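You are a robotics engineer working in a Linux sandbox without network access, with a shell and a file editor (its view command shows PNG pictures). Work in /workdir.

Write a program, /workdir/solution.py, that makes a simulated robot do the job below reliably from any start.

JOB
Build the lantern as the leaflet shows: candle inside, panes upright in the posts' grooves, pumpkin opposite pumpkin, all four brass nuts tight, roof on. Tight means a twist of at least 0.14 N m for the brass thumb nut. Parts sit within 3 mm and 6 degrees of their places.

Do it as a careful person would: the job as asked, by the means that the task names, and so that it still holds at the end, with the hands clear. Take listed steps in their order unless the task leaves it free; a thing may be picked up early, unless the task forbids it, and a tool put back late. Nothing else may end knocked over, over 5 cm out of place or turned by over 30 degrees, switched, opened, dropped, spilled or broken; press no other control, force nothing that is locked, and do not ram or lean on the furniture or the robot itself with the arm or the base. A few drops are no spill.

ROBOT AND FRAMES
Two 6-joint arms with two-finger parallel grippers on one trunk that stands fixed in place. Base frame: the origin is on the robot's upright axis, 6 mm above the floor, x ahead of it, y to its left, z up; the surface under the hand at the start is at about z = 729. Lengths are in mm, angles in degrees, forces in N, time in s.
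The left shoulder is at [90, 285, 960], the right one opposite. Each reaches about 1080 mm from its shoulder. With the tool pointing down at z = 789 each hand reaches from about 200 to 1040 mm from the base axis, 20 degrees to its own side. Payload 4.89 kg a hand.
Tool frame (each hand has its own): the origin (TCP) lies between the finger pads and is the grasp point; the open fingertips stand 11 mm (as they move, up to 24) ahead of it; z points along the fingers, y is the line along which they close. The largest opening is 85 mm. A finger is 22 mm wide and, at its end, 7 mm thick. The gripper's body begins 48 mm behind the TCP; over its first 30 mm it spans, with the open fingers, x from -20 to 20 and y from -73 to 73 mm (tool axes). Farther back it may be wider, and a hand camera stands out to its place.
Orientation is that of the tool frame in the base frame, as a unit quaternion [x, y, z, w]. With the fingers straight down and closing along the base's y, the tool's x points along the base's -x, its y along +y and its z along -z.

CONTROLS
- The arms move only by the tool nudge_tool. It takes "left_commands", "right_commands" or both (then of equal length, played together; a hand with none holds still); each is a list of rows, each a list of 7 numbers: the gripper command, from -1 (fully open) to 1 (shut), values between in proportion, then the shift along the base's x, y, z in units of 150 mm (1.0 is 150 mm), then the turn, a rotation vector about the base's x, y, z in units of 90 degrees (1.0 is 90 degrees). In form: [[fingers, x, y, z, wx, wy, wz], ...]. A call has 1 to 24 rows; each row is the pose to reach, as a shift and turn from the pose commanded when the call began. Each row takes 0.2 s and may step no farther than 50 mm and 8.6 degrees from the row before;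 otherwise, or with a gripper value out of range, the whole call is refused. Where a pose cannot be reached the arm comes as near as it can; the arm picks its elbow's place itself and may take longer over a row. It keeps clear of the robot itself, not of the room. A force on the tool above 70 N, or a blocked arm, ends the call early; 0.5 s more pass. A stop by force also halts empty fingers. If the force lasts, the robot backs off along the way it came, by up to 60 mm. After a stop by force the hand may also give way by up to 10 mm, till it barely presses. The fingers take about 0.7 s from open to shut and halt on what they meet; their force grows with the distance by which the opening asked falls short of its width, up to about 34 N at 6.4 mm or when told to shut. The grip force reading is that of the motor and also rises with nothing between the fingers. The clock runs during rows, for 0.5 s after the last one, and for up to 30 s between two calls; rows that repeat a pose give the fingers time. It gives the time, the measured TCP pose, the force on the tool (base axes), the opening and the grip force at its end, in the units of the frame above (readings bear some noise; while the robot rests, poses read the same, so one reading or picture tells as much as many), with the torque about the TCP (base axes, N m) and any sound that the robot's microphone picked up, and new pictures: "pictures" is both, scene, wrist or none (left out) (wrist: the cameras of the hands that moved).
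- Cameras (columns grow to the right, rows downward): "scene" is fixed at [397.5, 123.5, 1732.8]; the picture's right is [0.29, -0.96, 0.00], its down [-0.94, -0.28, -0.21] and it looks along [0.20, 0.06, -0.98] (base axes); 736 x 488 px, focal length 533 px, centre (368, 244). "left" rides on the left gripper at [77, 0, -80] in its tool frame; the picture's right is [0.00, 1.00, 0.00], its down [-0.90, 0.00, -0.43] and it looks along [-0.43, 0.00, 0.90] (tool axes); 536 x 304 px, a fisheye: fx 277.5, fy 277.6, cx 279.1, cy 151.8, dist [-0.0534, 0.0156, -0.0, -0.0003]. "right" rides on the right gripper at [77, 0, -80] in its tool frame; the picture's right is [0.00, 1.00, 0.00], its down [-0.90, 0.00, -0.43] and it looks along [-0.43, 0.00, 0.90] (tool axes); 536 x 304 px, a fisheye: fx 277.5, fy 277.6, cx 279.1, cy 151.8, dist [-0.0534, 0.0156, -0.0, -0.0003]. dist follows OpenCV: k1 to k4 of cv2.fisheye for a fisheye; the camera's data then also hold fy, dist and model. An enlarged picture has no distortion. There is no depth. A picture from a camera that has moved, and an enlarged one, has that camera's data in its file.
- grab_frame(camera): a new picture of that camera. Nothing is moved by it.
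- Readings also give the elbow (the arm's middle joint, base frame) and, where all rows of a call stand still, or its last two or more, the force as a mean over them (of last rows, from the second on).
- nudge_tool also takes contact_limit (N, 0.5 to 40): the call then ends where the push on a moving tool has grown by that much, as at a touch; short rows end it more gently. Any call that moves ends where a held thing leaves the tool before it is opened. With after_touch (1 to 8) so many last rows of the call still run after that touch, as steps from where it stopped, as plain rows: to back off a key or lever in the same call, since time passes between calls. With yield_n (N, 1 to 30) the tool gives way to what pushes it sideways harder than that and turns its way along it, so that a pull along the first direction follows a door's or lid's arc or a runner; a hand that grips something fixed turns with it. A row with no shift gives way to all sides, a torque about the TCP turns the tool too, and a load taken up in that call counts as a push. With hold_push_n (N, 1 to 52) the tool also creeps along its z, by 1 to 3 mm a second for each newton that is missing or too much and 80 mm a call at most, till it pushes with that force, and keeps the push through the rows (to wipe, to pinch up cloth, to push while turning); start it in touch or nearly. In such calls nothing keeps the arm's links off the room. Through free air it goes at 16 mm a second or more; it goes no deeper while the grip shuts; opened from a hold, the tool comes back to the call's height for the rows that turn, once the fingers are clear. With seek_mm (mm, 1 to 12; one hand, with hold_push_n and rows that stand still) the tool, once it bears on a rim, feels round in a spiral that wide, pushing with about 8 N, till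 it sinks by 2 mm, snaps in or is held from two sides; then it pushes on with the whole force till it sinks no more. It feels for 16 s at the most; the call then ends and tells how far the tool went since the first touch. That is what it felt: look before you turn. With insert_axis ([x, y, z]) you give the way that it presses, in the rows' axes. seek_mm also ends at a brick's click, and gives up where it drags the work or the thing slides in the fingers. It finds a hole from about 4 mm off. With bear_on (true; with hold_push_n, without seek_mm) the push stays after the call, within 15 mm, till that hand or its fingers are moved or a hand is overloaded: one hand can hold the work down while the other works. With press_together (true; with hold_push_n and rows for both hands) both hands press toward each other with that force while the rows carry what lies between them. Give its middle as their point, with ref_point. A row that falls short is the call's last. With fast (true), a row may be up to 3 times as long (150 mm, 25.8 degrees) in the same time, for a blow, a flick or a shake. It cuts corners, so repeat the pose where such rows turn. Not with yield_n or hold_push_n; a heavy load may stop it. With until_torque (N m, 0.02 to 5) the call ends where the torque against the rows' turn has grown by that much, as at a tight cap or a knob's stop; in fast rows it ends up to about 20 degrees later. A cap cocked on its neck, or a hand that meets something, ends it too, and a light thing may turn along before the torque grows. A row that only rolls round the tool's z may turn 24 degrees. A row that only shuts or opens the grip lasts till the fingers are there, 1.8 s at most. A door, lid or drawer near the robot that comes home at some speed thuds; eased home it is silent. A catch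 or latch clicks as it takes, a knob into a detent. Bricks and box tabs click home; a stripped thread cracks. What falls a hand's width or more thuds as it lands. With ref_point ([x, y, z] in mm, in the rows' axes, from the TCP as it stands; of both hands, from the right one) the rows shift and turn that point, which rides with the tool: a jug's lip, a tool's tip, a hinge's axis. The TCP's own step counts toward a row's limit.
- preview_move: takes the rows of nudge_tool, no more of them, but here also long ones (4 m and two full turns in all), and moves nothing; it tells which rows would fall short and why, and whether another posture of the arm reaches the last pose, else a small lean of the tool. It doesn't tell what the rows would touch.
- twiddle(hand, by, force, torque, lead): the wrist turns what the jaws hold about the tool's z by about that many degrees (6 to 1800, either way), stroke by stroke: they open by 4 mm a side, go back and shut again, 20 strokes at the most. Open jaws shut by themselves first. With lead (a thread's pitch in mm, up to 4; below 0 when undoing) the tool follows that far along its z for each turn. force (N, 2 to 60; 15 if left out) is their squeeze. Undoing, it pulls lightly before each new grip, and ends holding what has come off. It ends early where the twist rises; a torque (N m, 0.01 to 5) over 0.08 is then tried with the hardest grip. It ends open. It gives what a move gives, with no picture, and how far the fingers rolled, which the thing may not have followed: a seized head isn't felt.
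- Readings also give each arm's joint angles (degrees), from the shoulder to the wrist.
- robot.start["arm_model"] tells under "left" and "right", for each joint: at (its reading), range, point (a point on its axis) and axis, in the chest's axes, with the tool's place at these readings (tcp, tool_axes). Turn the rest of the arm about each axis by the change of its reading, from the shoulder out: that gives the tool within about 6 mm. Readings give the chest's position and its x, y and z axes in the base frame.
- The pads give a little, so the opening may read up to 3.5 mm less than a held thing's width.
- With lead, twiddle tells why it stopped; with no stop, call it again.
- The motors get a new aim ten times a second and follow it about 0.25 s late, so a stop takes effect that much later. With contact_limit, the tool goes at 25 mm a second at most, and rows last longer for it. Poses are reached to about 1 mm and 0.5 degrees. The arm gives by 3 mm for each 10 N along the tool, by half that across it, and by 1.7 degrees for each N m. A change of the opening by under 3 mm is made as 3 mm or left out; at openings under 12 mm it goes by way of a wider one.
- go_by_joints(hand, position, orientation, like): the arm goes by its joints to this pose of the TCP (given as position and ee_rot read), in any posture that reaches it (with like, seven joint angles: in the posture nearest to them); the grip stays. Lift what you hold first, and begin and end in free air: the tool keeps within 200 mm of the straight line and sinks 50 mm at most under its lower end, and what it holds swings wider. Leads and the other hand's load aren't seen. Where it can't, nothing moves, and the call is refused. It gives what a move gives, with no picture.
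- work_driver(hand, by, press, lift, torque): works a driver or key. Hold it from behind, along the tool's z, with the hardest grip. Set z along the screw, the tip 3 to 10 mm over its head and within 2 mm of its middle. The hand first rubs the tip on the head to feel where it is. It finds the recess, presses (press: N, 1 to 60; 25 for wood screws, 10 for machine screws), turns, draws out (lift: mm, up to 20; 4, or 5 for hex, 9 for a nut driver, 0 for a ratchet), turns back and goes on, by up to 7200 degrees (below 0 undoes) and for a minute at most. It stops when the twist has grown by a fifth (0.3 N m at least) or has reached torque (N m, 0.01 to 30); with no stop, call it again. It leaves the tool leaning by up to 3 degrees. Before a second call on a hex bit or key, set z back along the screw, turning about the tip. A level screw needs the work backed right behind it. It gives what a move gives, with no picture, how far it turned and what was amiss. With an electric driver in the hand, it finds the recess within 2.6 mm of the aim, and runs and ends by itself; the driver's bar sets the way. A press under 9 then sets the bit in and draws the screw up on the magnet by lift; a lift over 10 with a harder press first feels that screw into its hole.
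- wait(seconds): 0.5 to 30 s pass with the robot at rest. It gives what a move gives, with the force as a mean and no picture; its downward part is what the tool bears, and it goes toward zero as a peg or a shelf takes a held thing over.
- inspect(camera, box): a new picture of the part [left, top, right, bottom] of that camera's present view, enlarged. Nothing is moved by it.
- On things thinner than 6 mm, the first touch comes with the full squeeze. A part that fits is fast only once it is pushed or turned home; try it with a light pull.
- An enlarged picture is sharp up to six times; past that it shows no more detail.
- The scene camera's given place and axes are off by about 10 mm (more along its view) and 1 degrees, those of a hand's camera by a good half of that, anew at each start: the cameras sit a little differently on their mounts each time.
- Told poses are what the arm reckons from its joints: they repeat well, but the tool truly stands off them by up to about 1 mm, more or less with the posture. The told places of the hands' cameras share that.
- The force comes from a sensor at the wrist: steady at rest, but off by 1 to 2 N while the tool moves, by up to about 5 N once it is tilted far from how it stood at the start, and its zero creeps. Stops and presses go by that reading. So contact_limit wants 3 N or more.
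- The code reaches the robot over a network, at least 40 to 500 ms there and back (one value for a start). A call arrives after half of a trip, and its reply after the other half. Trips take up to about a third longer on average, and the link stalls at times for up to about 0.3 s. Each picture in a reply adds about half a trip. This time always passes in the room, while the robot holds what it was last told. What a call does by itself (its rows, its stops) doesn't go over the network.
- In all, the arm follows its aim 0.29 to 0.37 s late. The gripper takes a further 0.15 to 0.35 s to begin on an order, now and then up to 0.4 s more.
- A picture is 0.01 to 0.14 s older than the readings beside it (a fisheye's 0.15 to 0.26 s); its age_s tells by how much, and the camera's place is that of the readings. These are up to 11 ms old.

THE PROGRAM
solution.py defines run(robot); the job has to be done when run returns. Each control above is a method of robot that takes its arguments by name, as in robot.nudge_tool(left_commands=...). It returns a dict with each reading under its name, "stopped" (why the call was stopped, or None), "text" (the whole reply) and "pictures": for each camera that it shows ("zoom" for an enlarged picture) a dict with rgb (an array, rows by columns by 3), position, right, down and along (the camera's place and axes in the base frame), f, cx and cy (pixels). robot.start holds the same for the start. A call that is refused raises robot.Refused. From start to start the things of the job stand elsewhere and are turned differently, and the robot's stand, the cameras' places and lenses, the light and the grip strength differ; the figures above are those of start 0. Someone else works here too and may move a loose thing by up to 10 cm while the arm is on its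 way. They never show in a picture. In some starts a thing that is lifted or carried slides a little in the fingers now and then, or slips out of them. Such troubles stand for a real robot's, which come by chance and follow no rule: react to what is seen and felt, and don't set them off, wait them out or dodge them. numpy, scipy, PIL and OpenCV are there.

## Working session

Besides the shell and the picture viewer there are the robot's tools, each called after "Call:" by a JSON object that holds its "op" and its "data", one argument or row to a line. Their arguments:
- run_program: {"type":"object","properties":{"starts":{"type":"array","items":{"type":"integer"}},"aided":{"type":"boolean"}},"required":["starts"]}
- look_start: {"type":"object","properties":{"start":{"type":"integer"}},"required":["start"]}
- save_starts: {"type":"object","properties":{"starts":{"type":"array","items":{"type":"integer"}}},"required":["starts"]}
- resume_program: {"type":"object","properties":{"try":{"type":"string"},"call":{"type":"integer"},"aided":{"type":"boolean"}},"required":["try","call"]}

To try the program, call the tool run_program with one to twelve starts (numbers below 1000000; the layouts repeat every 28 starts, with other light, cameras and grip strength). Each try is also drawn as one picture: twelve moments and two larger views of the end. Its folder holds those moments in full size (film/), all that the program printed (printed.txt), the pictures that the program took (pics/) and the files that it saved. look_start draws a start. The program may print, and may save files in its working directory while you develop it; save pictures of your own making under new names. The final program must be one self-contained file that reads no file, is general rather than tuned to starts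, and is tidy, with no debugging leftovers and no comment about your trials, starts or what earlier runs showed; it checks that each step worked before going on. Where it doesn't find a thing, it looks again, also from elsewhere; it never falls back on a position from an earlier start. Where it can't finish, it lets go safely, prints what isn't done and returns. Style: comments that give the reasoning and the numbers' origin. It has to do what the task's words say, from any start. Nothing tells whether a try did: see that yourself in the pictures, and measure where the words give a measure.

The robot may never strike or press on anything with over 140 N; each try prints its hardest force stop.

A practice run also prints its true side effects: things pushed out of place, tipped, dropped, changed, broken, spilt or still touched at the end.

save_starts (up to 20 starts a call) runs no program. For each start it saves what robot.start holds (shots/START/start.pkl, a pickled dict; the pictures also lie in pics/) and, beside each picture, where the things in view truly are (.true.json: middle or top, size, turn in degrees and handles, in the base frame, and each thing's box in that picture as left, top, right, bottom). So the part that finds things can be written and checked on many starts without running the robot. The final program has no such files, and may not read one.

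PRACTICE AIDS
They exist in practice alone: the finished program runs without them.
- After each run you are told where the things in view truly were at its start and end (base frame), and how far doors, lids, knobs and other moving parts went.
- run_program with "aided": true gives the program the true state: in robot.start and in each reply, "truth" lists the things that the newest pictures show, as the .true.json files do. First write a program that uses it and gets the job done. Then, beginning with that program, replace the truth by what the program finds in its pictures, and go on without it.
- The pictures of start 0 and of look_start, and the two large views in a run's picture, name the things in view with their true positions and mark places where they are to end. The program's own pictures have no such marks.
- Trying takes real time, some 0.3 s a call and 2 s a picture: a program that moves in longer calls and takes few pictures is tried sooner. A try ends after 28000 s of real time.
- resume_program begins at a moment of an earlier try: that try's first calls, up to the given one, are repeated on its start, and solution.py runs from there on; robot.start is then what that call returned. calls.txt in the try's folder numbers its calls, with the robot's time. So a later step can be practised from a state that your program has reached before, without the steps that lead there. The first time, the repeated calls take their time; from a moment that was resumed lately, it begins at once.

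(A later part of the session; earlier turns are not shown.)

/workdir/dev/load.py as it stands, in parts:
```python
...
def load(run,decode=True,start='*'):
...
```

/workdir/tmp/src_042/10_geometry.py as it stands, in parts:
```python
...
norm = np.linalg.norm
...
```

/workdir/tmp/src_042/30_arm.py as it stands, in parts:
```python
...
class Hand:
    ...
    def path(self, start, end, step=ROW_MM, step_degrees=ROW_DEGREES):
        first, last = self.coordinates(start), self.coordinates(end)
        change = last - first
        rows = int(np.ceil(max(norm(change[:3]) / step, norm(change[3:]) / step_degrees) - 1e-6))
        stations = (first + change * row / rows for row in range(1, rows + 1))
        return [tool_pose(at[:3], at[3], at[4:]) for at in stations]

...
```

Call:
{"op": "run_program", "data": {
  "starts": [500,501,502,503,504,505,506,507,508,509,510,511]
}}

```text
start 500: the program ran to its end; ended at 1230 s after 588 calls; force stops 0; side effects: none; picture: runs/042_start500/film.png
truly, at the start (base frame, mm): lantern base middle [749.0, 478.0, 792.0], turned 85.0 degrees; grooved post middle [783.0, 726.0, 775.0], turned -81.0 degrees; grooved post middle [771.0, 798.0, 775.0], turned 14.0 degrees; grooved post middle [919.0, 604.0, 775.0], turned -67.0 degrees; grooved post middle [880.0, 731.0, 775.0], turned 165.0 degrees; pumpkin pane middle [759.0, 610.0, 779.0], turned -99.0 degrees; leaf pane middle [716.0, 617.0, 779.0], turned -99.0 degrees; pumpkin pane middle [803.0, 603.0, 779.0], turned -99.0 degrees; leaf pane middle [846.0, 596.0, 779.0], turned -99.0 degrees; battery candle middle [838.0, 272.0, 761.0], turned 94.0 degrees; lantern frame middle [662.0, 264.0, 735.0], turned -97.0 degrees; lantern roof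 middle [616.0, 79.0, 751.0], turned -105.0 degrees; brass thumb nut middle [889.0, 94.0, 740.0], turned 159.0 degrees; brass thumb nut middle [634.0, 142.0, 740.0], turned 62.0 degrees; brass thumb nut middle [813.0, 149.0, 740.0], turned 116.0 degrees; brass thumb nut middle [895.0, 483.0, 740.0], turned -12.0 degrees
truly, at the end (base frame, mm): lantern base middle [748.0, 477.0, 792.0], turned 82.0 degrees; grooved post middle [794.0, 510.0, 790.0], turned 172.0 degrees; grooved post middle [703.0, 443.0, 790.0], turned -7.0 degrees; grooved post middle [715.0, 522.0, 790.0], turned -98.0 degrees; grooved post middle [782.0, 431.0, 790.0], turned 81.0 degrees; pumpkin pane middle [742.0, 438.0, 791.0], turned 172.0 degrees; leaf pane middle [709.0, 482.0, 791.0], turned -99.0 degrees; pumpkin pane middle [754.0, 517.0, 791.0], turned 172.0 degrees; leaf pane middle [788.0, 471.0, 791.0], turned -98.0 degrees; battery candle middle [748.0, 477.0, 778.0], turned 91.0 degrees; lantern frame middle [749.0, 477.0, 840.0], turned -98.0 degrees; lantern roof middle [749.0, 477.0, 859.0], turned -98.0 degrees; brass thumb nut middle [703.0, 443.0, 854.0], turned -170.0 degrees; brass thumb nut middle [794.0, 511.0, 854.0], turned 138.0 degrees; brass thumb nut middle [782.0, 432.0, 854.0], turned 99.0 degrees; brass thumb nut middle [714.0, 522.0, 854.0], turned -81.0 degrees
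The lantern is built.

start 501: the program ran to its end; ended at 1438 s after 631 calls; force stops 0; side effects: none; picture: runs/042_start501/film.png
truly, at the start (base frame, mm): lantern base middle [587.0, 190.0, 797.0], turned -51.0 degrees; grooved post middle [557.0, 476.0, 780.0], turned -83.0 degrees; grooved post middle [498.0, 528.0, 780.0], turned -16.0 degrees; grooved post middle [753.0, 521.0, 780.0], turned -99.0 degrees; grooved post middle [742.0, 565.0, 780.0], turned 168.0 degrees; pumpkin pane middle [626.0, 370.0, 784.0], turned -90.0 degrees; leaf pane middle [582.0, 370.0, 784.0], turned -90.0 degrees; pumpkin pane middle [670.0, 370.0, 784.0], turned -90.0 degrees; leaf pane middle [714.0, 370.0, 784.0], turned -90.0 degrees; battery candle middle [554.0, -183.0, 765.0], turned -7.0 degrees; lantern frame middle [528.0, -48.0, 740.0], turned 82.0 degrees; lantern roof middle [739.0, 219.0, 755.0], turned 22.0 degrees; brass thumb nut middle [651.0, -118.0, 744.0], turned -97.0 degrees; brass thumb nut middle [629.0, 37.0, 744.0], turned 9.0 degrees; brass thumb nut middle [679.0, -54.0, 744.0], turned 104.0 degrees; brass thumb nut middle [750.0, -35.0, 744.0], turned 81.0 degrees
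truly, at the end (base frame, mm): lantern base middle [588.0, 189.0, 797.0], turned -53.0 degrees; grooved post middle [531.0, 197.0, 794.0], turned -53.0 degrees; grooved post middle [580.0, 133.0, 794.0], turned 37.0 degrees; grooved post middle [596.0, 245.0, 794.0], turned -144.0 degrees; grooved post middle [644.0, 181.0, 794.0], turned 127.0 degrees; pumpkin pane middle [612.0, 157.0, 795.0], turned -143.0 degrees; leaf pane middle [620.0, 213.0, 795.0], turned 127.0 degrees; pumpkin pane middle [563.0, 221.0, 795.0], turned -143.0 degrees; leaf pane middle [555.0, 165.0, 795.0], turned 127.0 degrees; lantern frame middle [588.0, 189.0, 844.0], turned 127.0 degrees; lantern roof middle [588.0, 189.0, 864.0], turned 37.0 degrees; brass thumb nut middle [596.0, 245.0, 859.0], turned -128.0 degrees; brass thumb nut middle [644.0, 182.0, 859.0], turned 10.0 degrees; brass thumb nut middle [580.0, 133.0, 859.0], turned 94.0 degrees; brass thumb nut middle [532.0, 197.0, 859.0], turned 54.0 degrees
Setback: the roof is not as it was seen.
The lantern is built.

start 502: the program ran to its end; ended at 1243 s after 658 calls; force stops 0; side effects: none; picture: runs/042_start502/film.png
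truly, at the start (base frame, mm): lantern base middle [616.0, 119.0, 805.0], turned -64.0 degrees; grooved post middle [488.0, 402.0, 788.0], turned -60.0 degrees; grooved post middle [534.0, 374.0, 788.0], turned 34.0 degrees; grooved post middle [580.0, 395.0, 788.0], turned -111.0 degrees; grooved post middle [658.0, 492.0, 788.0], turned -151.0 degrees; pumpkin pane middle [662.0, 312.0, 792.0], turned -89.0 degrees; leaf pane middle [618.0, 311.0, 792.0], turned -89.0 degrees; pumpkin pane middle [706.0, 312.0, 792.0], turned -89.0 degrees; leaf pane middle [750.0, 312.0, 792.0], turned -89.0 degrees; battery candle middle [633.0, -24.0, 774.0], turned -63.0 degrees; lantern frame middle [469.0, -59.0, 748.0], turned -148.0 degrees; lantern roof middle [534.0, -185.0, 764.0], turned 78.0 degrees; brass thumb nut middle [748.0, -84.0, 753.0], turned -176.0 degrees; brass thumb nut middle [718.0, -13.0, 753.0], turned -80.0 degrees; brass thumb nut middle [698.0, 229.0, 753.0], turned -54.0 degrees; brass thumb nut middle [645.0, -124.0, 753.0], turned 65.0 degrees
truly, at the end (base frame, mm): lantern base middle [616.0, 118.0, 805.0], turned -68.0 degrees; grooved post middle [594.0, 66.0, 803.0], turned 22.0 degrees; grooved post middle [668.0, 96.0, 803.0], turned 112.0 degrees; grooved post middle [563.0, 140.0, 803.0], turned -68.0 degrees; grooved post middle [637.0, 170.0, 803.0], turned -157.0 degrees; pumpkin pane middle [630.0, 80.0, 804.0], turned 22.0 degrees; leaf pane middle [653.0, 134.0, 804.0], turned -68.0 degrees; pumpkin pane middle [600.0, 155.0, 804.0], turned 22.0 degrees; leaf pane middle [578.0, 104.0, 804.0], turned -68.0 degrees; battery candle middle [615.0, 119.0, 791.0], turned -48.0 degrees; lantern frame middle [615.0, 118.0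, 853.0], turned -158.0 degrees; lantern roof middle [615.0, 118.0, 872.0], turned 112.0 degrees; brass thumb nut middle [668.0, 96.0, 867.0], turned 171.0 degrees; brass thumb nut middle [563.0, 140.0, 867.0], turned -97.0 degrees; brass thumb nut middle [637.0, 170.0, 867.0], turned -9.0 degrees; brass thumb nut middle [594.0, 66.0, 867.0], turned 36.0 degrees
The lantern is built.

start 503: the program ran to its end; ended at 1230 s after 646 calls; force stops 0; side effects: none; picture: runs/042_start503/film.png
truly, at the start (base frame, mm): lantern base middle [521.0, 76.0, 793.0], turned 30.0 degrees; grooved post middle [583.0, 372.0, 776.0], turned -75.0 degrees; grooved post middle [466.0, 421.0, 776.0], turned 1.0 degrees; grooved post middle [595.0, 329.0, 776.0], turned -85.0 degrees; grooved post middle [536.0, 439.0, 776.0], turned -150.0 degrees; pumpkin pane middle [609.0, 229.0, 780.0], turned -95.0 degrees; leaf pane middle [565.0, 233.0, 780.0], turned -95.0 degrees; pumpkin pane middle [652.0, 225.0, 780.0], turned -95.0 degrees; leaf pane middle [696.0, 221.0, 780.0], turned -95.0 degrees; battery candle middle [489.0, -197.0, 761.0], turned 24.0 degrees; lantern frame middle [808.0, -212.0, 736.0], turned 141.0 degrees; lantern roof middle [509.0, -73.0, 751.0], turned 122.0 degrees; brass thumb nut middle [580.0, -88.0, 740.0], turned 4.0 degrees; brass thumb nut middle [630.0, -33.0, 740.0], turned 30.0 degrees; brass thumb nut middle [655.0, -158.0, 740.0], turned 3.0 degrees; brass thumb nut middle [659.0, 64.0, 740.0], turned -80.0 degrees
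truly, at the end (base frame, mm): lantern base middle [521.0, 77.0, 793.0], turned 30.0 degrees; grooved post middle [466.0, 92.0, 790.0], turned -60.0 degrees; grooved post middle [506.0, 23.0, 790.0], turned 30.0 degrees; grooved post middle [575.0, 62.0, 790.0], turned 120.0 degrees; grooved post middle [535.0, 132.0, 790.0], turned -150.0 degrees; pumpkin pane middle [500.0, 112.0, 791.0], turned -150.0 degrees; leaf pane middle [486.0, 57.0, 791.0], turned 121.0 degrees; pumpkin pane middle [541.0, 43.0, 791.0], turned -149.0 degrees; leaf pane middle [555.0, 97.0, 791.0], turned 120.0 degrees; battery candle middle [520.0, 77.0, 779.0], turned 53.0 degrees; lantern frame middle [520.0, 77.0, 840.0], turned -150.0 degrees; lantern roof middle [520.0, 77.0, 860.0], turned 120.0 degrees; brass thumb nut middle [576.0, 63.0, 855.0], turned -1.0 degrees; brass thumb nut middle [535.0, 132.0, 855.0], turned -2.0 degrees; brass thumb nut middle [466.0, 92.0, 855.0], turned -1.0 degrees; brass thumb nut middle [506.0, 22.0, 855.0], turned -47.0 degrees
Setback: the candle is not as it was seen.
Setback: the left hand did not arrive: stopped in row 5 (left hand): the held thing left the tool; the commanded pose is now the measured one.
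The lantern is built.

start 504: the program ran to its end; ended at 1288 s after 670 calls; force stops 0; side effects: none; picture: runs/042_start504/film.png
truly, at the start (base frame, mm): lantern base middle [554.0, 93.0, 800.0], turned -45.0 degrees; grooved post middle [491.0, 405.0, 782.0], turned -82.0 degrees; grooved post middle [585.0, 523.0, 782.0], turned 22.0 degrees; grooved post middle [757.0, 448.0, 782.0], turned -89.0 degrees; grooved post middle [706.0, 506.0, 782.0], turned 177.0 degrees; pumpkin pane middle [579.0, 304.0, 786.0], turned -127.0 degrees; leaf pane middle [544.0, 330.0, 786.0], turned -127.0 degrees; pumpkin pane middle [614.0, 277.0, 786.0], turned -127.0 degrees; leaf pane middle [649.0, 250.0, 786.0], turned -127.0 degrees; battery candle middle [694.0, 26.0, 768.0], turned 180.0 degrees; lantern frame middle [621.0, -90.0, 742.0], turned -6.0 degrees; lantern roof middle [736.0, -44.0, 758.0], turned 88.0 degrees; brass thumb nut middle [706.0, 145.0, 747.0], turned -146.0 degrees; brass thumb nut middle [369.0, -21.0, 747.0], turned -86.0 degrees; brass thumb nut middle [570.0, -184.0, 747.0], turned 92.0 degrees; brass thumb nut middle [755.0, 85.0, 747.0], turned -169.0 degrees
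truly, at the end (base frame, mm): lantern base middle [555.0, 93.0, 800.0], turned -47.0 degrees; grooved post middle [553.0, 36.0, 797.0], turned 44.0 degrees; grooved post middle [498.0, 95.0, 797.0], turned -47.0 degrees; grooved post middle [556.0, 150.0, 797.0], turned -136.0 degrees; grooved post middle [611.0, 92.0, 797.0], turned 132.0 degrees; leaf pane middle [527.0, 122.0, 798.0], turned -137.0 degrees; pumpkin pane middle [525.0, 66.0, 798.0], turned 133.0 degrees; leaf pane middle [583.0, 64.0, 798.0], turned -136.0 degrees; battery candle middle [555.0, 94.0, 785.0], turned 123.0 degrees; lantern frame middle [555.0, 93.0, 847.0], turned -47.0 degrees; lantern roof middle [556.0, 93.0, 866.0], turned 133.0 degrees; brass thumb nut middle [553.0, 37.0, 861.0], turned -167.0 degrees; brass thumb nut middle [611.0, 92.0, 861.0], turned -78.0 degrees; brass thumb nut middle [557.0, 150.0, 861.0], turned 100.0 degrees; brass thumb nut middle [498.0, 95.0, 861.0], turned -168.0 degrees; tail feather middle [581.0, -456.0, 790.0], turned -89.0 degrees
Setback: the left hand did not arrive: stopped in row 5 (left hand): the held thing left the tool; the commanded pose is now the measured one.
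Setback: the nut is not as it was seen.
The lantern is built.

start 505: the program ran to its end; ended at 1276 s after 657 calls; force stops 0; side effects: none; picture: runs/042_start505/film.png
truly, at the start (base frame, mm): lantern base middle [654.0, 109.0, 790.0], turned -89.0 degrees; grooved post middle [487.0, 408.0, 772.0], turned -109.0 degrees; grooved post middle [493.0, 462.0, 772.0], turned -27.0 degrees; grooved post middle [593.0, 405.0, 772.0], turned -60.0 degrees; grooved post middle [531.0, 404.0, 772.0], turned 155.0 degrees; pumpkin pane middle [628.0, 285.0, 776.0], turned -112.0 degrees; leaf pane middle [587.0, 301.0, 776.0], turned -112.0 degrees; pumpkin pane middle [669.0, 268.0, 776.0], turned -112.0 degrees; leaf pane middle [709.0, 252.0, 776.0], turned -112.0 degrees; battery candle middle [575.0, -216.0, 758.0], turned -77.0 degrees; lantern frame middle [577.0, -71.0, 732.0], turned 103.0 degrees; lantern roof middle [442.0, 69.0, 748.0], turned 138.0 degrees; brass thumb nut middle [516.0, -192.0, 737.0], turned -168.0 degrees; brass thumb nut middle [547.0, 26.0, 737.0], turned 85.0 degrees; brass thumb nut middle [729.0, 19.0, 737.0], turned -99.0 degrees; brass thumb nut middle [709.0, -85.0, 737.0], turned 62.0 degrees
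truly, at the end (base frame, mm): lantern base middle [654.0, 111.0, 790.0], turned -90.0 degrees; grooved post middle [613.0, 71.0, 787.0], turned 0.0 degrees; grooved post middle [694.0, 151.0, 787.0], turned 179.0 degrees; grooved post middle [613.0, 151.0, 787.0], turned -91.0 degrees; grooved post middle [693.0, 70.0, 787.0], turned 91.0 degrees; pumpkin pane middle [653.0, 71.0, 788.0], turned 179.0 degrees; leaf pane middle [693.0, 111.0, 788.0], turned 89.0 degrees; pumpkin pane middle [654.0, 151.0, 788.0], turned 180.0 degrees; leaf pane middle [613.0, 112.0, 788.0], turned 90.0 degrees; battery candle middle [653.0, 112.0, 775.0], turned -80.0 degrees; lantern frame middle [654.0, 111.0, 837.0], turned 90.0 degrees; lantern roof middle [654.0, 111.0, 856.0], turned 180.0 degrees; brass thumb nut middle [614.0, 151.0, 851.0], turned -169.0 degrees; brass thumb nut middle [613.0, 71.0, 851.0], turned 13.0 degrees; brass thumb nut middle [694.0, 150.0, 851.0], turned -163.0 degrees; brass thumb nut middle [693.0, 70.0, 851.0], turned 59.0 degrees
The lantern is built.

start 506: the program ran to its end; ended at 1300 s after 619 calls; force stops 0; side effects: none; picture: runs/042_start506/film.png
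truly, at the start (base frame, mm): lantern base middle [564.0, 176.0, 795.0], turned 41.0 degrees; grooved post middle [504.0, 438.0, 778.0], turned -85.0 degrees; grooved post middle [486.0, 522.0, 778.0], turned -22.0 degrees; grooved post middle [600.0, 483.0, 778.0], turned -94.0 degrees; grooved post middle [658.0, 554.0, 778.0], turned -152.0 degrees; pumpkin pane middle [525.0, 330.0, 782.0], turned -82.0 degrees; leaf pane middle [481.0, 324.0, 782.0], turned -82.0 degrees; pumpkin pane middle [568.0, 337.0, 782.0], turned -82.0 degrees; leaf pane middle [612.0, 343.0, 782.0], turned -82.0 degrees; battery candle middle [478.0, -54.0, 764.0], turned 45.0 degrees; lantern frame middle [612.0, -51.0, 738.0], turned -75.0 degrees; lantern roof middle [702.0, 160.0, 754.0], turned 30.0 degrees; brass thumb nut middle [656.0, 63.0, 743.0], turned 38.0 degrees; brass thumb nut middle [403.0, 90.0, 743.0], turned -16.0 degrees; brass thumb nut middle [741.0, 52.0, 743.0], turned 45.0 degrees; brass thumb nut middle [399.0, -112.0, 743.0], turned -103.0 degrees
truly, at the end (base frame, mm): lantern base middle [566.0, 176.0, 795.0], turned 39.0 degrees; grooved post middle [572.0, 232.0, 793.0], turned -142.0 degrees; grooved post middle [560.0, 120.0, 793.0], turned 39.0 degrees; grooved post middle [509.0, 183.0, 793.0], turned -52.0 degrees; grooved post middle [622.0, 170.0, 793.0], turned 129.0 degrees; pumpkin pane middle [541.0, 207.0, 794.0], turned 39.0 degrees; leaf pane middle [534.0, 151.0, 794.0], turned -51.0 degrees; pumpkin pane middle [591.0, 145.0, 794.0], turned 39.0 degrees; leaf pane middle [596.0, 202.0, 794.0], turned -51.0 degrees; lantern frame middle [566.0, 176.0, 843.0], turned -51.0 degrees; lantern roof middle [565.0, 176.0, 862.0],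 turned -51.0 degrees; brass thumb nut middle [560.0, 120.0, 857.0], turned 7.0 degrees; brass thumb nut middle [509.0, 182.0, 857.0], turned -37.0 degrees; brass thumb nut middle [622.0, 170.0, 857.0], turned 54.0 degrees; brass thumb nut middle [572.0, 233.0, 857.0], turned -128.0 degrees; pane holder middle [546.0, 333.0, 744.0], turned -82.0 degrees
Setback: the left hand did not arrive: stopped in row 5 (left hand): the held thing left the tool; the commanded pose is now the measured one.
The lantern is built.

start 507: the program ran to its end; ended at 1609 s after 753 calls; force stops 0; side effects: none; picture: runs/042_start507/film.png
truly, at the start (base frame, mm): lantern base middle [644.0, 253.0, 796.0], turned -15.0 degrees; grooved post middle [528.0, 541.0, 779.0], turned -55.0 degrees; grooved post middle [460.0, 476.0, 779.0], turned 11.0 degrees; grooved post middle [605.0, 526.0, 779.0], turned -49.0 degrees; grooved post middle [657.0, 524.0, 779.0], turned 143.0 degrees; pumpkin pane middle [609.0, 412.0, 783.0], turned -96.0 degrees; leaf pane middle [565.0, 416.0, 783.0], turned -96.0 degrees; pumpkin pane middle [653.0, 407.0, 783.0], turned -96.0 degrees; leaf pane middle [696.0, 403.0, 783.0], turned -96.0 degrees; battery candle middle [827.0, -60.0, 764.0], turned 35.0 degrees; lantern frame middle [618.0, 42.0, 739.0], turned -93.0 degrees; lantern roof middle [744.0, 96.0, 754.0], turned 142.0 degrees; brass thumb nut middle [760.0, -25.0, 743.0], turned 26.0 degrees; brass thumb nut middle [646.0, -54.0, 743.0], turned 53.0 degrees; brass thumb nut middle [660.0, 145.0, 743.0], turned -93.0 degrees; brass thumb nut middle [484.0, -3.0, 743.0], turned -68.0 degrees
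truly, at the end (base frame, mm): lantern base middle [645.0, 254.0, 796.0], turned -18.0 degrees; grooved post middle [619.0, 305.0, 793.0], turned -108.0 degrees; grooved post middle [595.0, 228.0, 793.0], turned -18.0 degrees; grooved post middle [671.0, 203.0, 793.0], turned 72.0 degrees; grooved post middle [696.0, 279.0, 793.0], turned 162.0 degrees; pumpkin pane middle [657.0, 292.0, 794.0], turned 162.0 degrees; leaf pane middle [607.0, 265.0, 794.0], turned -108.0 degrees; pumpkin pane middle [633.0, 215.0, 794.0], turned 162.0 degrees; leaf pane middle [684.0, 241.0, 794.0], turned -108.0 degrees; battery candle middle [645.0, 254.0, 782.0], turned 20.0 degrees; lantern frame middle [646.0, 254.0, 843.0], turned -108.0 degrees; lantern roof middle [645.0, 254.0, 863.0], turned 163.0 degrees; brass thumb nut middle [671.0, 204.0, 858.0], turned -4.0 degrees; brass thumb nut middle [595.0, 228.0, 858.0], turned 43.0 degrees; brass thumb nut middle [696.0, 280.0, 858.0], turned 176.0 degrees; brass thumb nut middle [620.0, 304.0, 858.0], turned -95.0 degrees
The lantern is built.

start 508: the program ran to its end; ended at 1101 s after 567 calls; force stops 0; side effects: none; picture: runs/042_start508/film.png
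truly, at the start (base frame, mm): lantern base middle [615.0, 243.0, 807.0], turned -85.0 degrees; grooved post middle [655.0, 412.0, 789.0], turned -101.0 degrees; grooved post middle [500.0, 482.0, 789.0], turned 47.0 degrees; grooved post middle [720.0, 509.0, 789.0], turned -47.0 degrees; grooved post middle [659.0, 516.0, 789.0], turned -178.0 degrees; pumpkin pane middle [503.0, 402.0, 793.0], turned -89.0 degrees; leaf pane middle [459.0, 401.0, 793.0], turned -89.0 degrees; pumpkin pane middle [547.0, 403.0, 793.0], turned -89.0 degrees; leaf pane middle [591.0, 403.0, 793.0], turned -89.0 degrees; battery candle middle [624.0, 115.0, 775.0], turned 17.0 degrees; lantern frame middle [461.0, 162.0, 749.0], turned -74.0 degrees; lantern roof middle [580.0, 29.0, 765.0], turned 56.0 degrees; brass thumb nut middle [662.0, -2.0, 754.0], turned -120.0 degrees; brass thumb nut middle [458.0, 39.0, 754.0], turned -15.0 degrees; brass thumb nut middle [724.0, -92.0, 754.0], turned -67.0 degrees; brass thumb nut middle [466.0, -41.0, 754.0], turned 42.0 degrees
truly, at the end (base frame, mm): lantern base middle [614.0, 243.0, 807.0], turned -86.0 degrees; grooved post middle [572.0, 281.0, 804.0], turned -87.0 degrees; grooved post middle [577.0, 201.0, 804.0], turned 4.0 degrees; grooved post middle [657.0, 206.0, 804.0], turned 94.0 degrees; grooved post middle [652.0, 285.0, 804.0], turned -177.0 degrees; pumpkin pane middle [612.0, 283.0, 805.0], turned 3.0 degrees; leaf pane middle [574.0, 241.0, 805.0], turned -86.0 degrees; pumpkin pane middle [617.0, 204.0, 805.0], turned 3.0 degrees; leaf pane middle [654.0, 246.0, 805.0], turned -86.0 degrees; battery candle middle [614.0, 244.0, 792.0], turned 21.0 degrees; lantern frame middle [615.0, 244.0, 854.0],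 turned -87.0 degrees; lantern roof middle [615.0, 244.0, 873.0], turned 93.0 degrees; brass thumb nut middle [577.0, 201.0, 868.0], turned -114.0 degrees; brass thumb nut middle [657.0, 206.0, 868.0], turned -28.0 degrees; brass thumb nut middle [572.0, 281.0, 868.0], turned -25.0 degrees; brass thumb nut middle [652.0, 286.0, 868.0], turned 18.0 degrees
The lantern is built.

start 509: the program ran to its end; ended at 1415 s after 726 calls; force stops 0; side effects: none; picture: runs/042_start509/film.png
truly, at the start (base frame, mm): lantern base middle [659.0, 117.0, 795.0], turned -2.0 degrees; grooved post middle [461.0, 225.0, 778.0], turned -115.0 degrees; grooved post middle [505.0, 314.0, 778.0], turned 28.0 degrees; grooved post middle [553.0, 383.0, 778.0], turned -61.0 degrees; grooved post middle [716.0, 398.0, 778.0], turned 135.0 degrees; pumpkin pane middle [616.0, 283.0, 782.0], turned -93.0 degrees; leaf pane middle [572.0, 285.0, 782.0], turned -93.0 degrees; pumpkin pane middle [660.0, 281.0, 782.0], turned -93.0 degrees; leaf pane middle [704.0, 279.0, 782.0], turned -93.0 degrees; battery candle middle [623.0, -62.0, 764.0], turned -24.0 degrees; lantern frame middle [494.0, -112.0, 738.0], turned -179.0 degrees; lantern roof middle [736.0, 2.0, 754.0], turned 86.0 degrees; brass thumb nut middle [586.0, 1.0, 743.0], turned -86.0 degrees; brass thumb nut middle [459.0, 91.0, 743.0], turned 35.0 degrees; brass thumb nut middle [667.0, -250.0, 743.0], turned 5.0 degrees; brass thumb nut middle [524.0, -205.0, 743.0], turned 0.0 degrees
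truly, at the end (base frame, mm): lantern base middle [659.0, 116.0, 795.0], turned -3.0 degrees; grooved post middle [617.0, 78.0, 793.0], turned -4.0 degrees; grooved post middle [697.0, 74.0, 793.0], turned 87.0 degrees; grooved post middle [622.0, 158.0, 793.0], turned -93.0 degrees; grooved post middle [702.0, 153.0, 793.0], turned 177.0 degrees; pumpkin pane middle [657.0, 76.0, 794.0], turned 177.0 degrees; leaf pane middle [699.0, 113.0, 794.0], turned -93.0 degrees; pumpkin pane middle [661.0, 156.0, 794.0], turned 176.0 degrees; leaf pane middle [619.0, 119.0, 794.0], turned -94.0 degrees; lantern frame middle [660.0, 115.0, 843.0], turned 177.0 degrees; lantern roof middle [660.0, 116.0, 862.0], turned 86.0 degrees; brass thumb nut middle [622.0, 158.0, 857.0], turned -127.0 degrees; brass thumb nut middle [617.0, 78.0, 857.0], turned 8.0 degrees; brass thumb nut middle [701.0, 154.0, 857.0], turned 144.0 degrees; brass thumb nut middle [697.0, 74.0, 857.0], turned -32.0 degrees; tail feather middle [540.0, -516.0, 786.0], turned -92.0 degrees
Setback: the right hand did not arrive: stopped in row 8 (right hand): the held thing left the tool; the commanded pose is now the measured one.
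Setback: the left hand did not arrive: stopped in row 2 (left hand): the held thing left the tool; the commanded pose is now the measured one.
The lantern is built.

start 510: the program ran to its end; ended at 1564 s after 755 calls; force stops 0; side effects: none; picture: runs/042_start510/film.png
truly, at the start (base frame, mm): lantern base middle [478.0, -160.0, 792.0], turned -166.0 degrees; grooved post middle [661.0, 271.0, 774.0], turned -62.0 degrees; grooved post middle [628.0, 438.0, 774.0], turned -20.0 degrees; grooved post middle [710.0, 304.0, 774.0], turned -110.0 degrees; grooved post middle [582.0, 434.0, 774.0], turned 157.0 degrees; pumpkin pane middle [573.0, 148.0, 778.0], turned -62.0 degrees; leaf pane middle [534.0, 127.0, 778.0], turned -62.0 degrees; pumpkin pane middle [611.0, 169.0, 778.0], turned -62.0 degrees; leaf pane middle [650.0, 190.0, 778.0], turned -62.0 degrees; battery candle middle [597.0, -202.0, 760.0], turned -130.0 degrees; lantern frame middle [448.0, -323.0, 734.0], turned 179.0 degrees; lantern roof middle [685.0, -164.0, 750.0], turned -34.0 degrees; brass thumb nut middle [874.0, -182.0, 739.0], turned 104.0 degrees; brass thumb nut middle [757.0, -251.0, 739.0], turned 111.0 degrees; brass thumb nut middle [722.0, -13.0, 739.0], turned 32.0 degrees; brass thumb nut middle [593.0, -56.0, 739.0], turned -149.0 degrees
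truly, at the end (base frame, mm): lantern base middle [479.0, -161.0, 792.0], turned -169.0 degrees; grooved post middle [448.0, -208.0, 789.0], turned 13.0 degrees; grooved post middle [526.0, -192.0, 789.0], turned 101.0 degrees; grooved post middle [432.0, -130.0, 789.0], turned -79.0 degrees; grooved post middle [510.0, -114.0, 789.0], turned -168.0 degrees; pumpkin pane middle [487.0, -200.0, 790.0], turned 11.0 degrees; leaf pane middle [518.0, -153.0, 790.0], turned -78.0 degrees; leaf pane middle [439.0, -169.0, 790.0], turned -79.0 degrees; battery candle middle [480.0, -160.0, 777.0], turned -140.0 degrees; lantern frame middle [479.0, -161.0, 839.0], turned -169.0 degrees; lantern roof middle [479.0, -161.0, 858.0], turned 12.0 degrees; brass thumb nut middle [448.0, -208.0, 853.0], turned 22.0 degrees; brass thumb nut middle [526.0, -192.0, 853.0], turned 118.0 degrees; brass thumb nut middle [432.0, -129.0, 853.0], turned 24.0 degrees; brass thumb nut middle [510.0, -114.0, 853.0], turned -109.0 degrees; tail feather middle [528.0, -547.0, 782.0], turned -92.0 degrees
Setback: the left hand did not arrive: stopped in row 12 (left hand): the held thing left the tool; the commanded pose is now the measured one.
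Setback: the left hand did not arrive: stopped in row 3 (left hand): the held thing left the tool; the commanded pose is now the measured one.
Setback: the nut is not as it was seen.
The lantern is built.

start 511: the program ran to its end; ended at 1471 s after 704 calls; force stops 0; side effects: none; picture: runs/042_start511/film.png
truly, at the start (base frame, mm): lantern base middle [697.0, 231.0, 788.0], turned 127.0 degrees; grooved post middle [585.0, 447.0, 771.0], turned -110.0 degrees; grooved post middle [597.0, 528.0, 771.0], turned 31.0 degrees; grooved post middle [573.0, 396.0, 771.0], turned -109.0 degrees; grooved post middle [775.0, 546.0, 771.0], turned -176.0 degrees; pumpkin pane middle [690.0, 412.0, 775.0], turned -78.0 degrees; leaf pane middle [647.0, 403.0, 775.0], turned -78.0 degrees; pumpkin pane middle [733.0, 421.0, 775.0], turned -78.0 degrees; leaf pane middle [776.0, 430.0, 775.0], turned -78.0 degrees; battery candle middle [533.0, 207.0, 757.0], turned -125.0 degrees; lantern frame middle [637.0, 55.0, 731.0], turned -82.0 degrees; lantern roof middle [515.0, -96.0, 747.0], turned 123.0 degrees; brass thumb nut middle [417.0, 42.0, 736.0], turned -73.0 degrees; brass thumb nut middle [734.0, 100.0, 736.0], turned 112.0 degrees; brass thumb nut middle [743.0, 15.0, 736.0], turned 120.0 degrees; brass thumb nut middle [506.0, 12.0, 736.0], turned 174.0 degrees
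truly, at the end (base frame, mm): lantern base middle [697.0, 231.0, 788.0], turned 125.0 degrees; grooved post middle [641.0, 241.0, 786.0], turned -56.0 degrees; grooved post middle [687.0, 175.0, 786.0], turned 34.0 degrees; grooved post middle [753.0, 221.0, 786.0], turned 125.0 degrees; grooved post middle [707.0, 286.0, 786.0], turned -146.0 degrees; pumpkin pane middle [720.0, 198.0, 787.0], turned 35.0 degrees; leaf pane middle [730.0, 253.0, 787.0], turned -55.0 degrees; pumpkin pane middle [674.0, 263.0, 787.0], turned 34.0 degrees; leaf pane middle [664.0, 209.0, 787.0], turned -55.0 degrees; battery candle middle [696.0, 231.0, 774.0], turned -90.0 degrees; lantern frame middle [697.0, 231.0, 836.0], turned -55.0 degrees; lantern roof middle [697.0, 230.0, 855.0], turned 125.0 degrees; brass thumb nut middle [753.0, 221.0, 850.0], turned 134.0 degrees; brass thumb nut middle [708.0, 287.0, 850.0], turned 1.0 degrees; brass thumb nut middle [642.0, 241.0, 850.0], turned 93.0 degrees; brass thumb nut middle [687.0, 176.0, 850.0], turned 140.0 degrees
Setback: the frame is not as it was seen.
Setback: the left hand did not arrive: stopped in row 9 (left hand): the held thing left the tool; the commanded pose is now the measured one.
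Setback: the left hand did not arrive: stopped in row 6 (left hand): the held thing left the tool; the commanded pose is now the measured one.
The lantern is built.
```

```bash
cd /workdir && ls runs/042_start504 runs/042_start504/film && ls runs/042_start504/pics | tail -8 && ls runs/042_start504/pics | wc -l && tail -12 runs/042_start504/calls.txt | cut -c1-200; df -h . | tail -1
```

```text
runs/042_start504:
calls.txt
film
film.png
pics
printed.txt
solution.py

runs/042_start504/film:
00_0s.png
01_37s.png
02_88s.png
03_136s.png
04_199s.png
05_309s.png
06_427s.png
07_662s.png
08_774s.png
09_906s.png
10_1119s.png
11_1288s.png
718_zoom.json
718_zoom.png
719_zoom.json
719_zoom.png
728_zoom.json
728_zoom.png
729_zoom.json
729_zoom.png
324
659 1271.4 s inspect
660 1273.1 s nudge_tool
661 1274.3 s nudge_tool
662 1275.6 s nudge_tool
663 1276.9 s nudge_tool
664 1280.1 s nudge_tool
665 1281.8 s nudge_tool
666 1283.0 s nudge_tool
667 1285.1 s nudge_tool
668 1285.2 s inspect
669 1285.5 s inspect
670 1288.3 s nudge_tool
/dev/vda        252G   22G   60G  28% /
```

View /workdir/runs/042_start504/film.png

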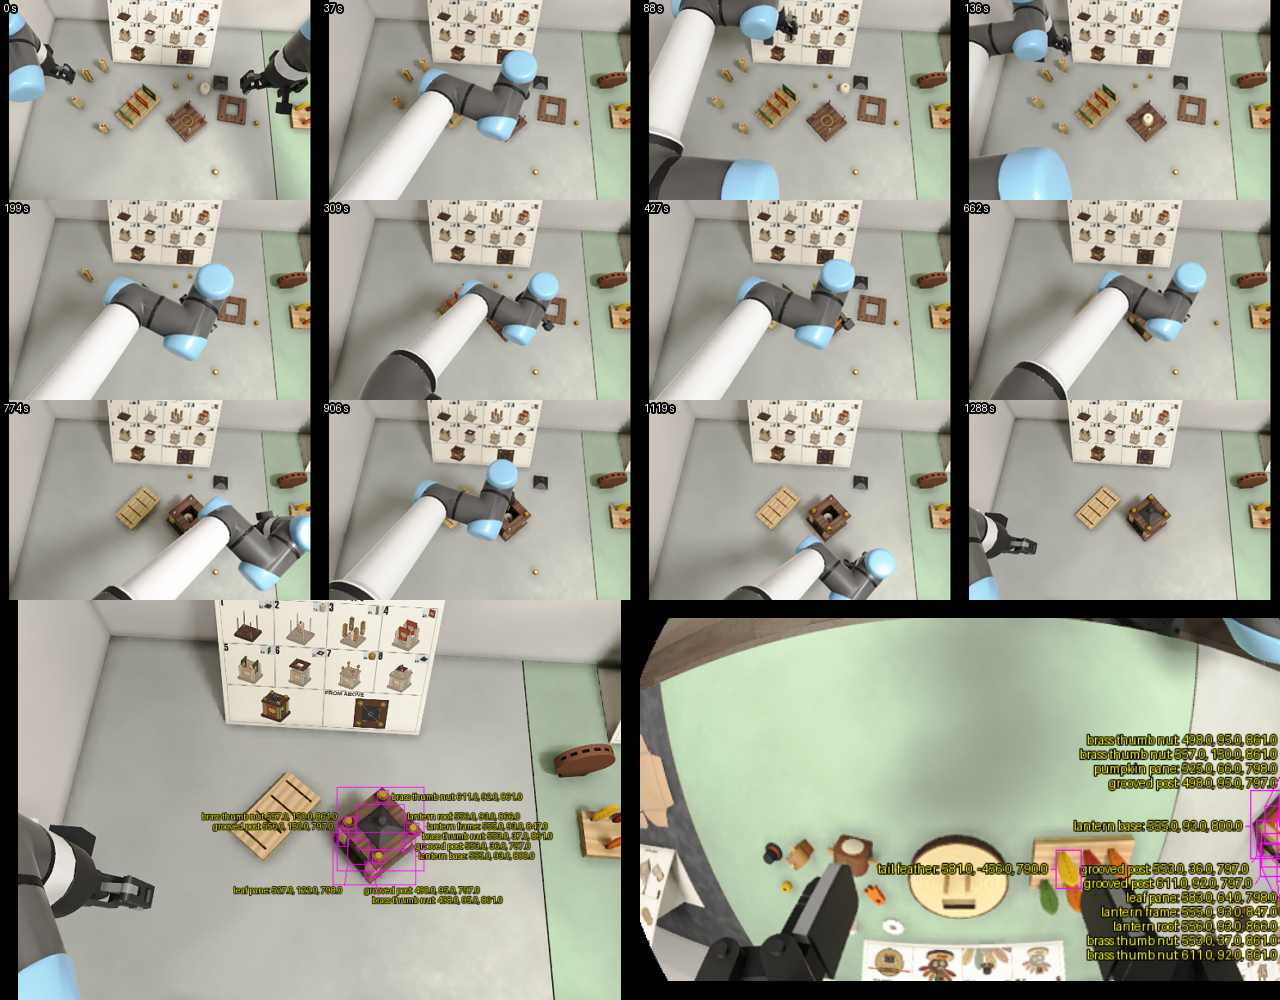

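```bash
cd /workdir && cat > tmp/checks.py <<'E'
import sys,glob,json,os,numpy as np
from PIL import Image,ImageDraw
run=int(sys.argv[1]); which=int(sys.argv[2]); tiles=[]
for d in sorted(glob.glob(f'runs/{run:03d}_start*')):
    Z=sorted(glob.glob(d+'/pics/*_zoom.json'),key=lambda f:int(os.path.basename(f).split('_')[0]))
    N=[int(os.path.basename(f).split('_')[0]) for f in Z]; J=[json.load(open(f)) for f in Z]
    P=np.array([j.get('position') or j['camera']['position'] for j in J]); last=P[-1]
    pairs=[Z[i] for i in range(len(Z)-1) if N[i+1]==N[i]+1 and np.linalg.norm((P[i]-last)[:2])<12 and abs(P[i][2]-last[2])<4]
    im=Image.open(pairs[which].replace('.json','.png')).convert('RGB'); im.thumbnail((380,330))
    t=Image.new('RGB',(380,330)); t.paste(im); ImageDraw.Draw(t).text((4,4),f'{d[-3:]} checks {len(pairs)}',fill=(0,0,255)); tiles.append(t)
m=Image.new('RGB',(380*4,330*((len(tiles)+3)//4)))
for i,t in enumerate(tiles): m.paste(t,(380*(i%4),330*(i//4)))
m.save('tmp/m1.png')
E
python3 tmp/checks.py 42 -7
```

```text
(no output)
```

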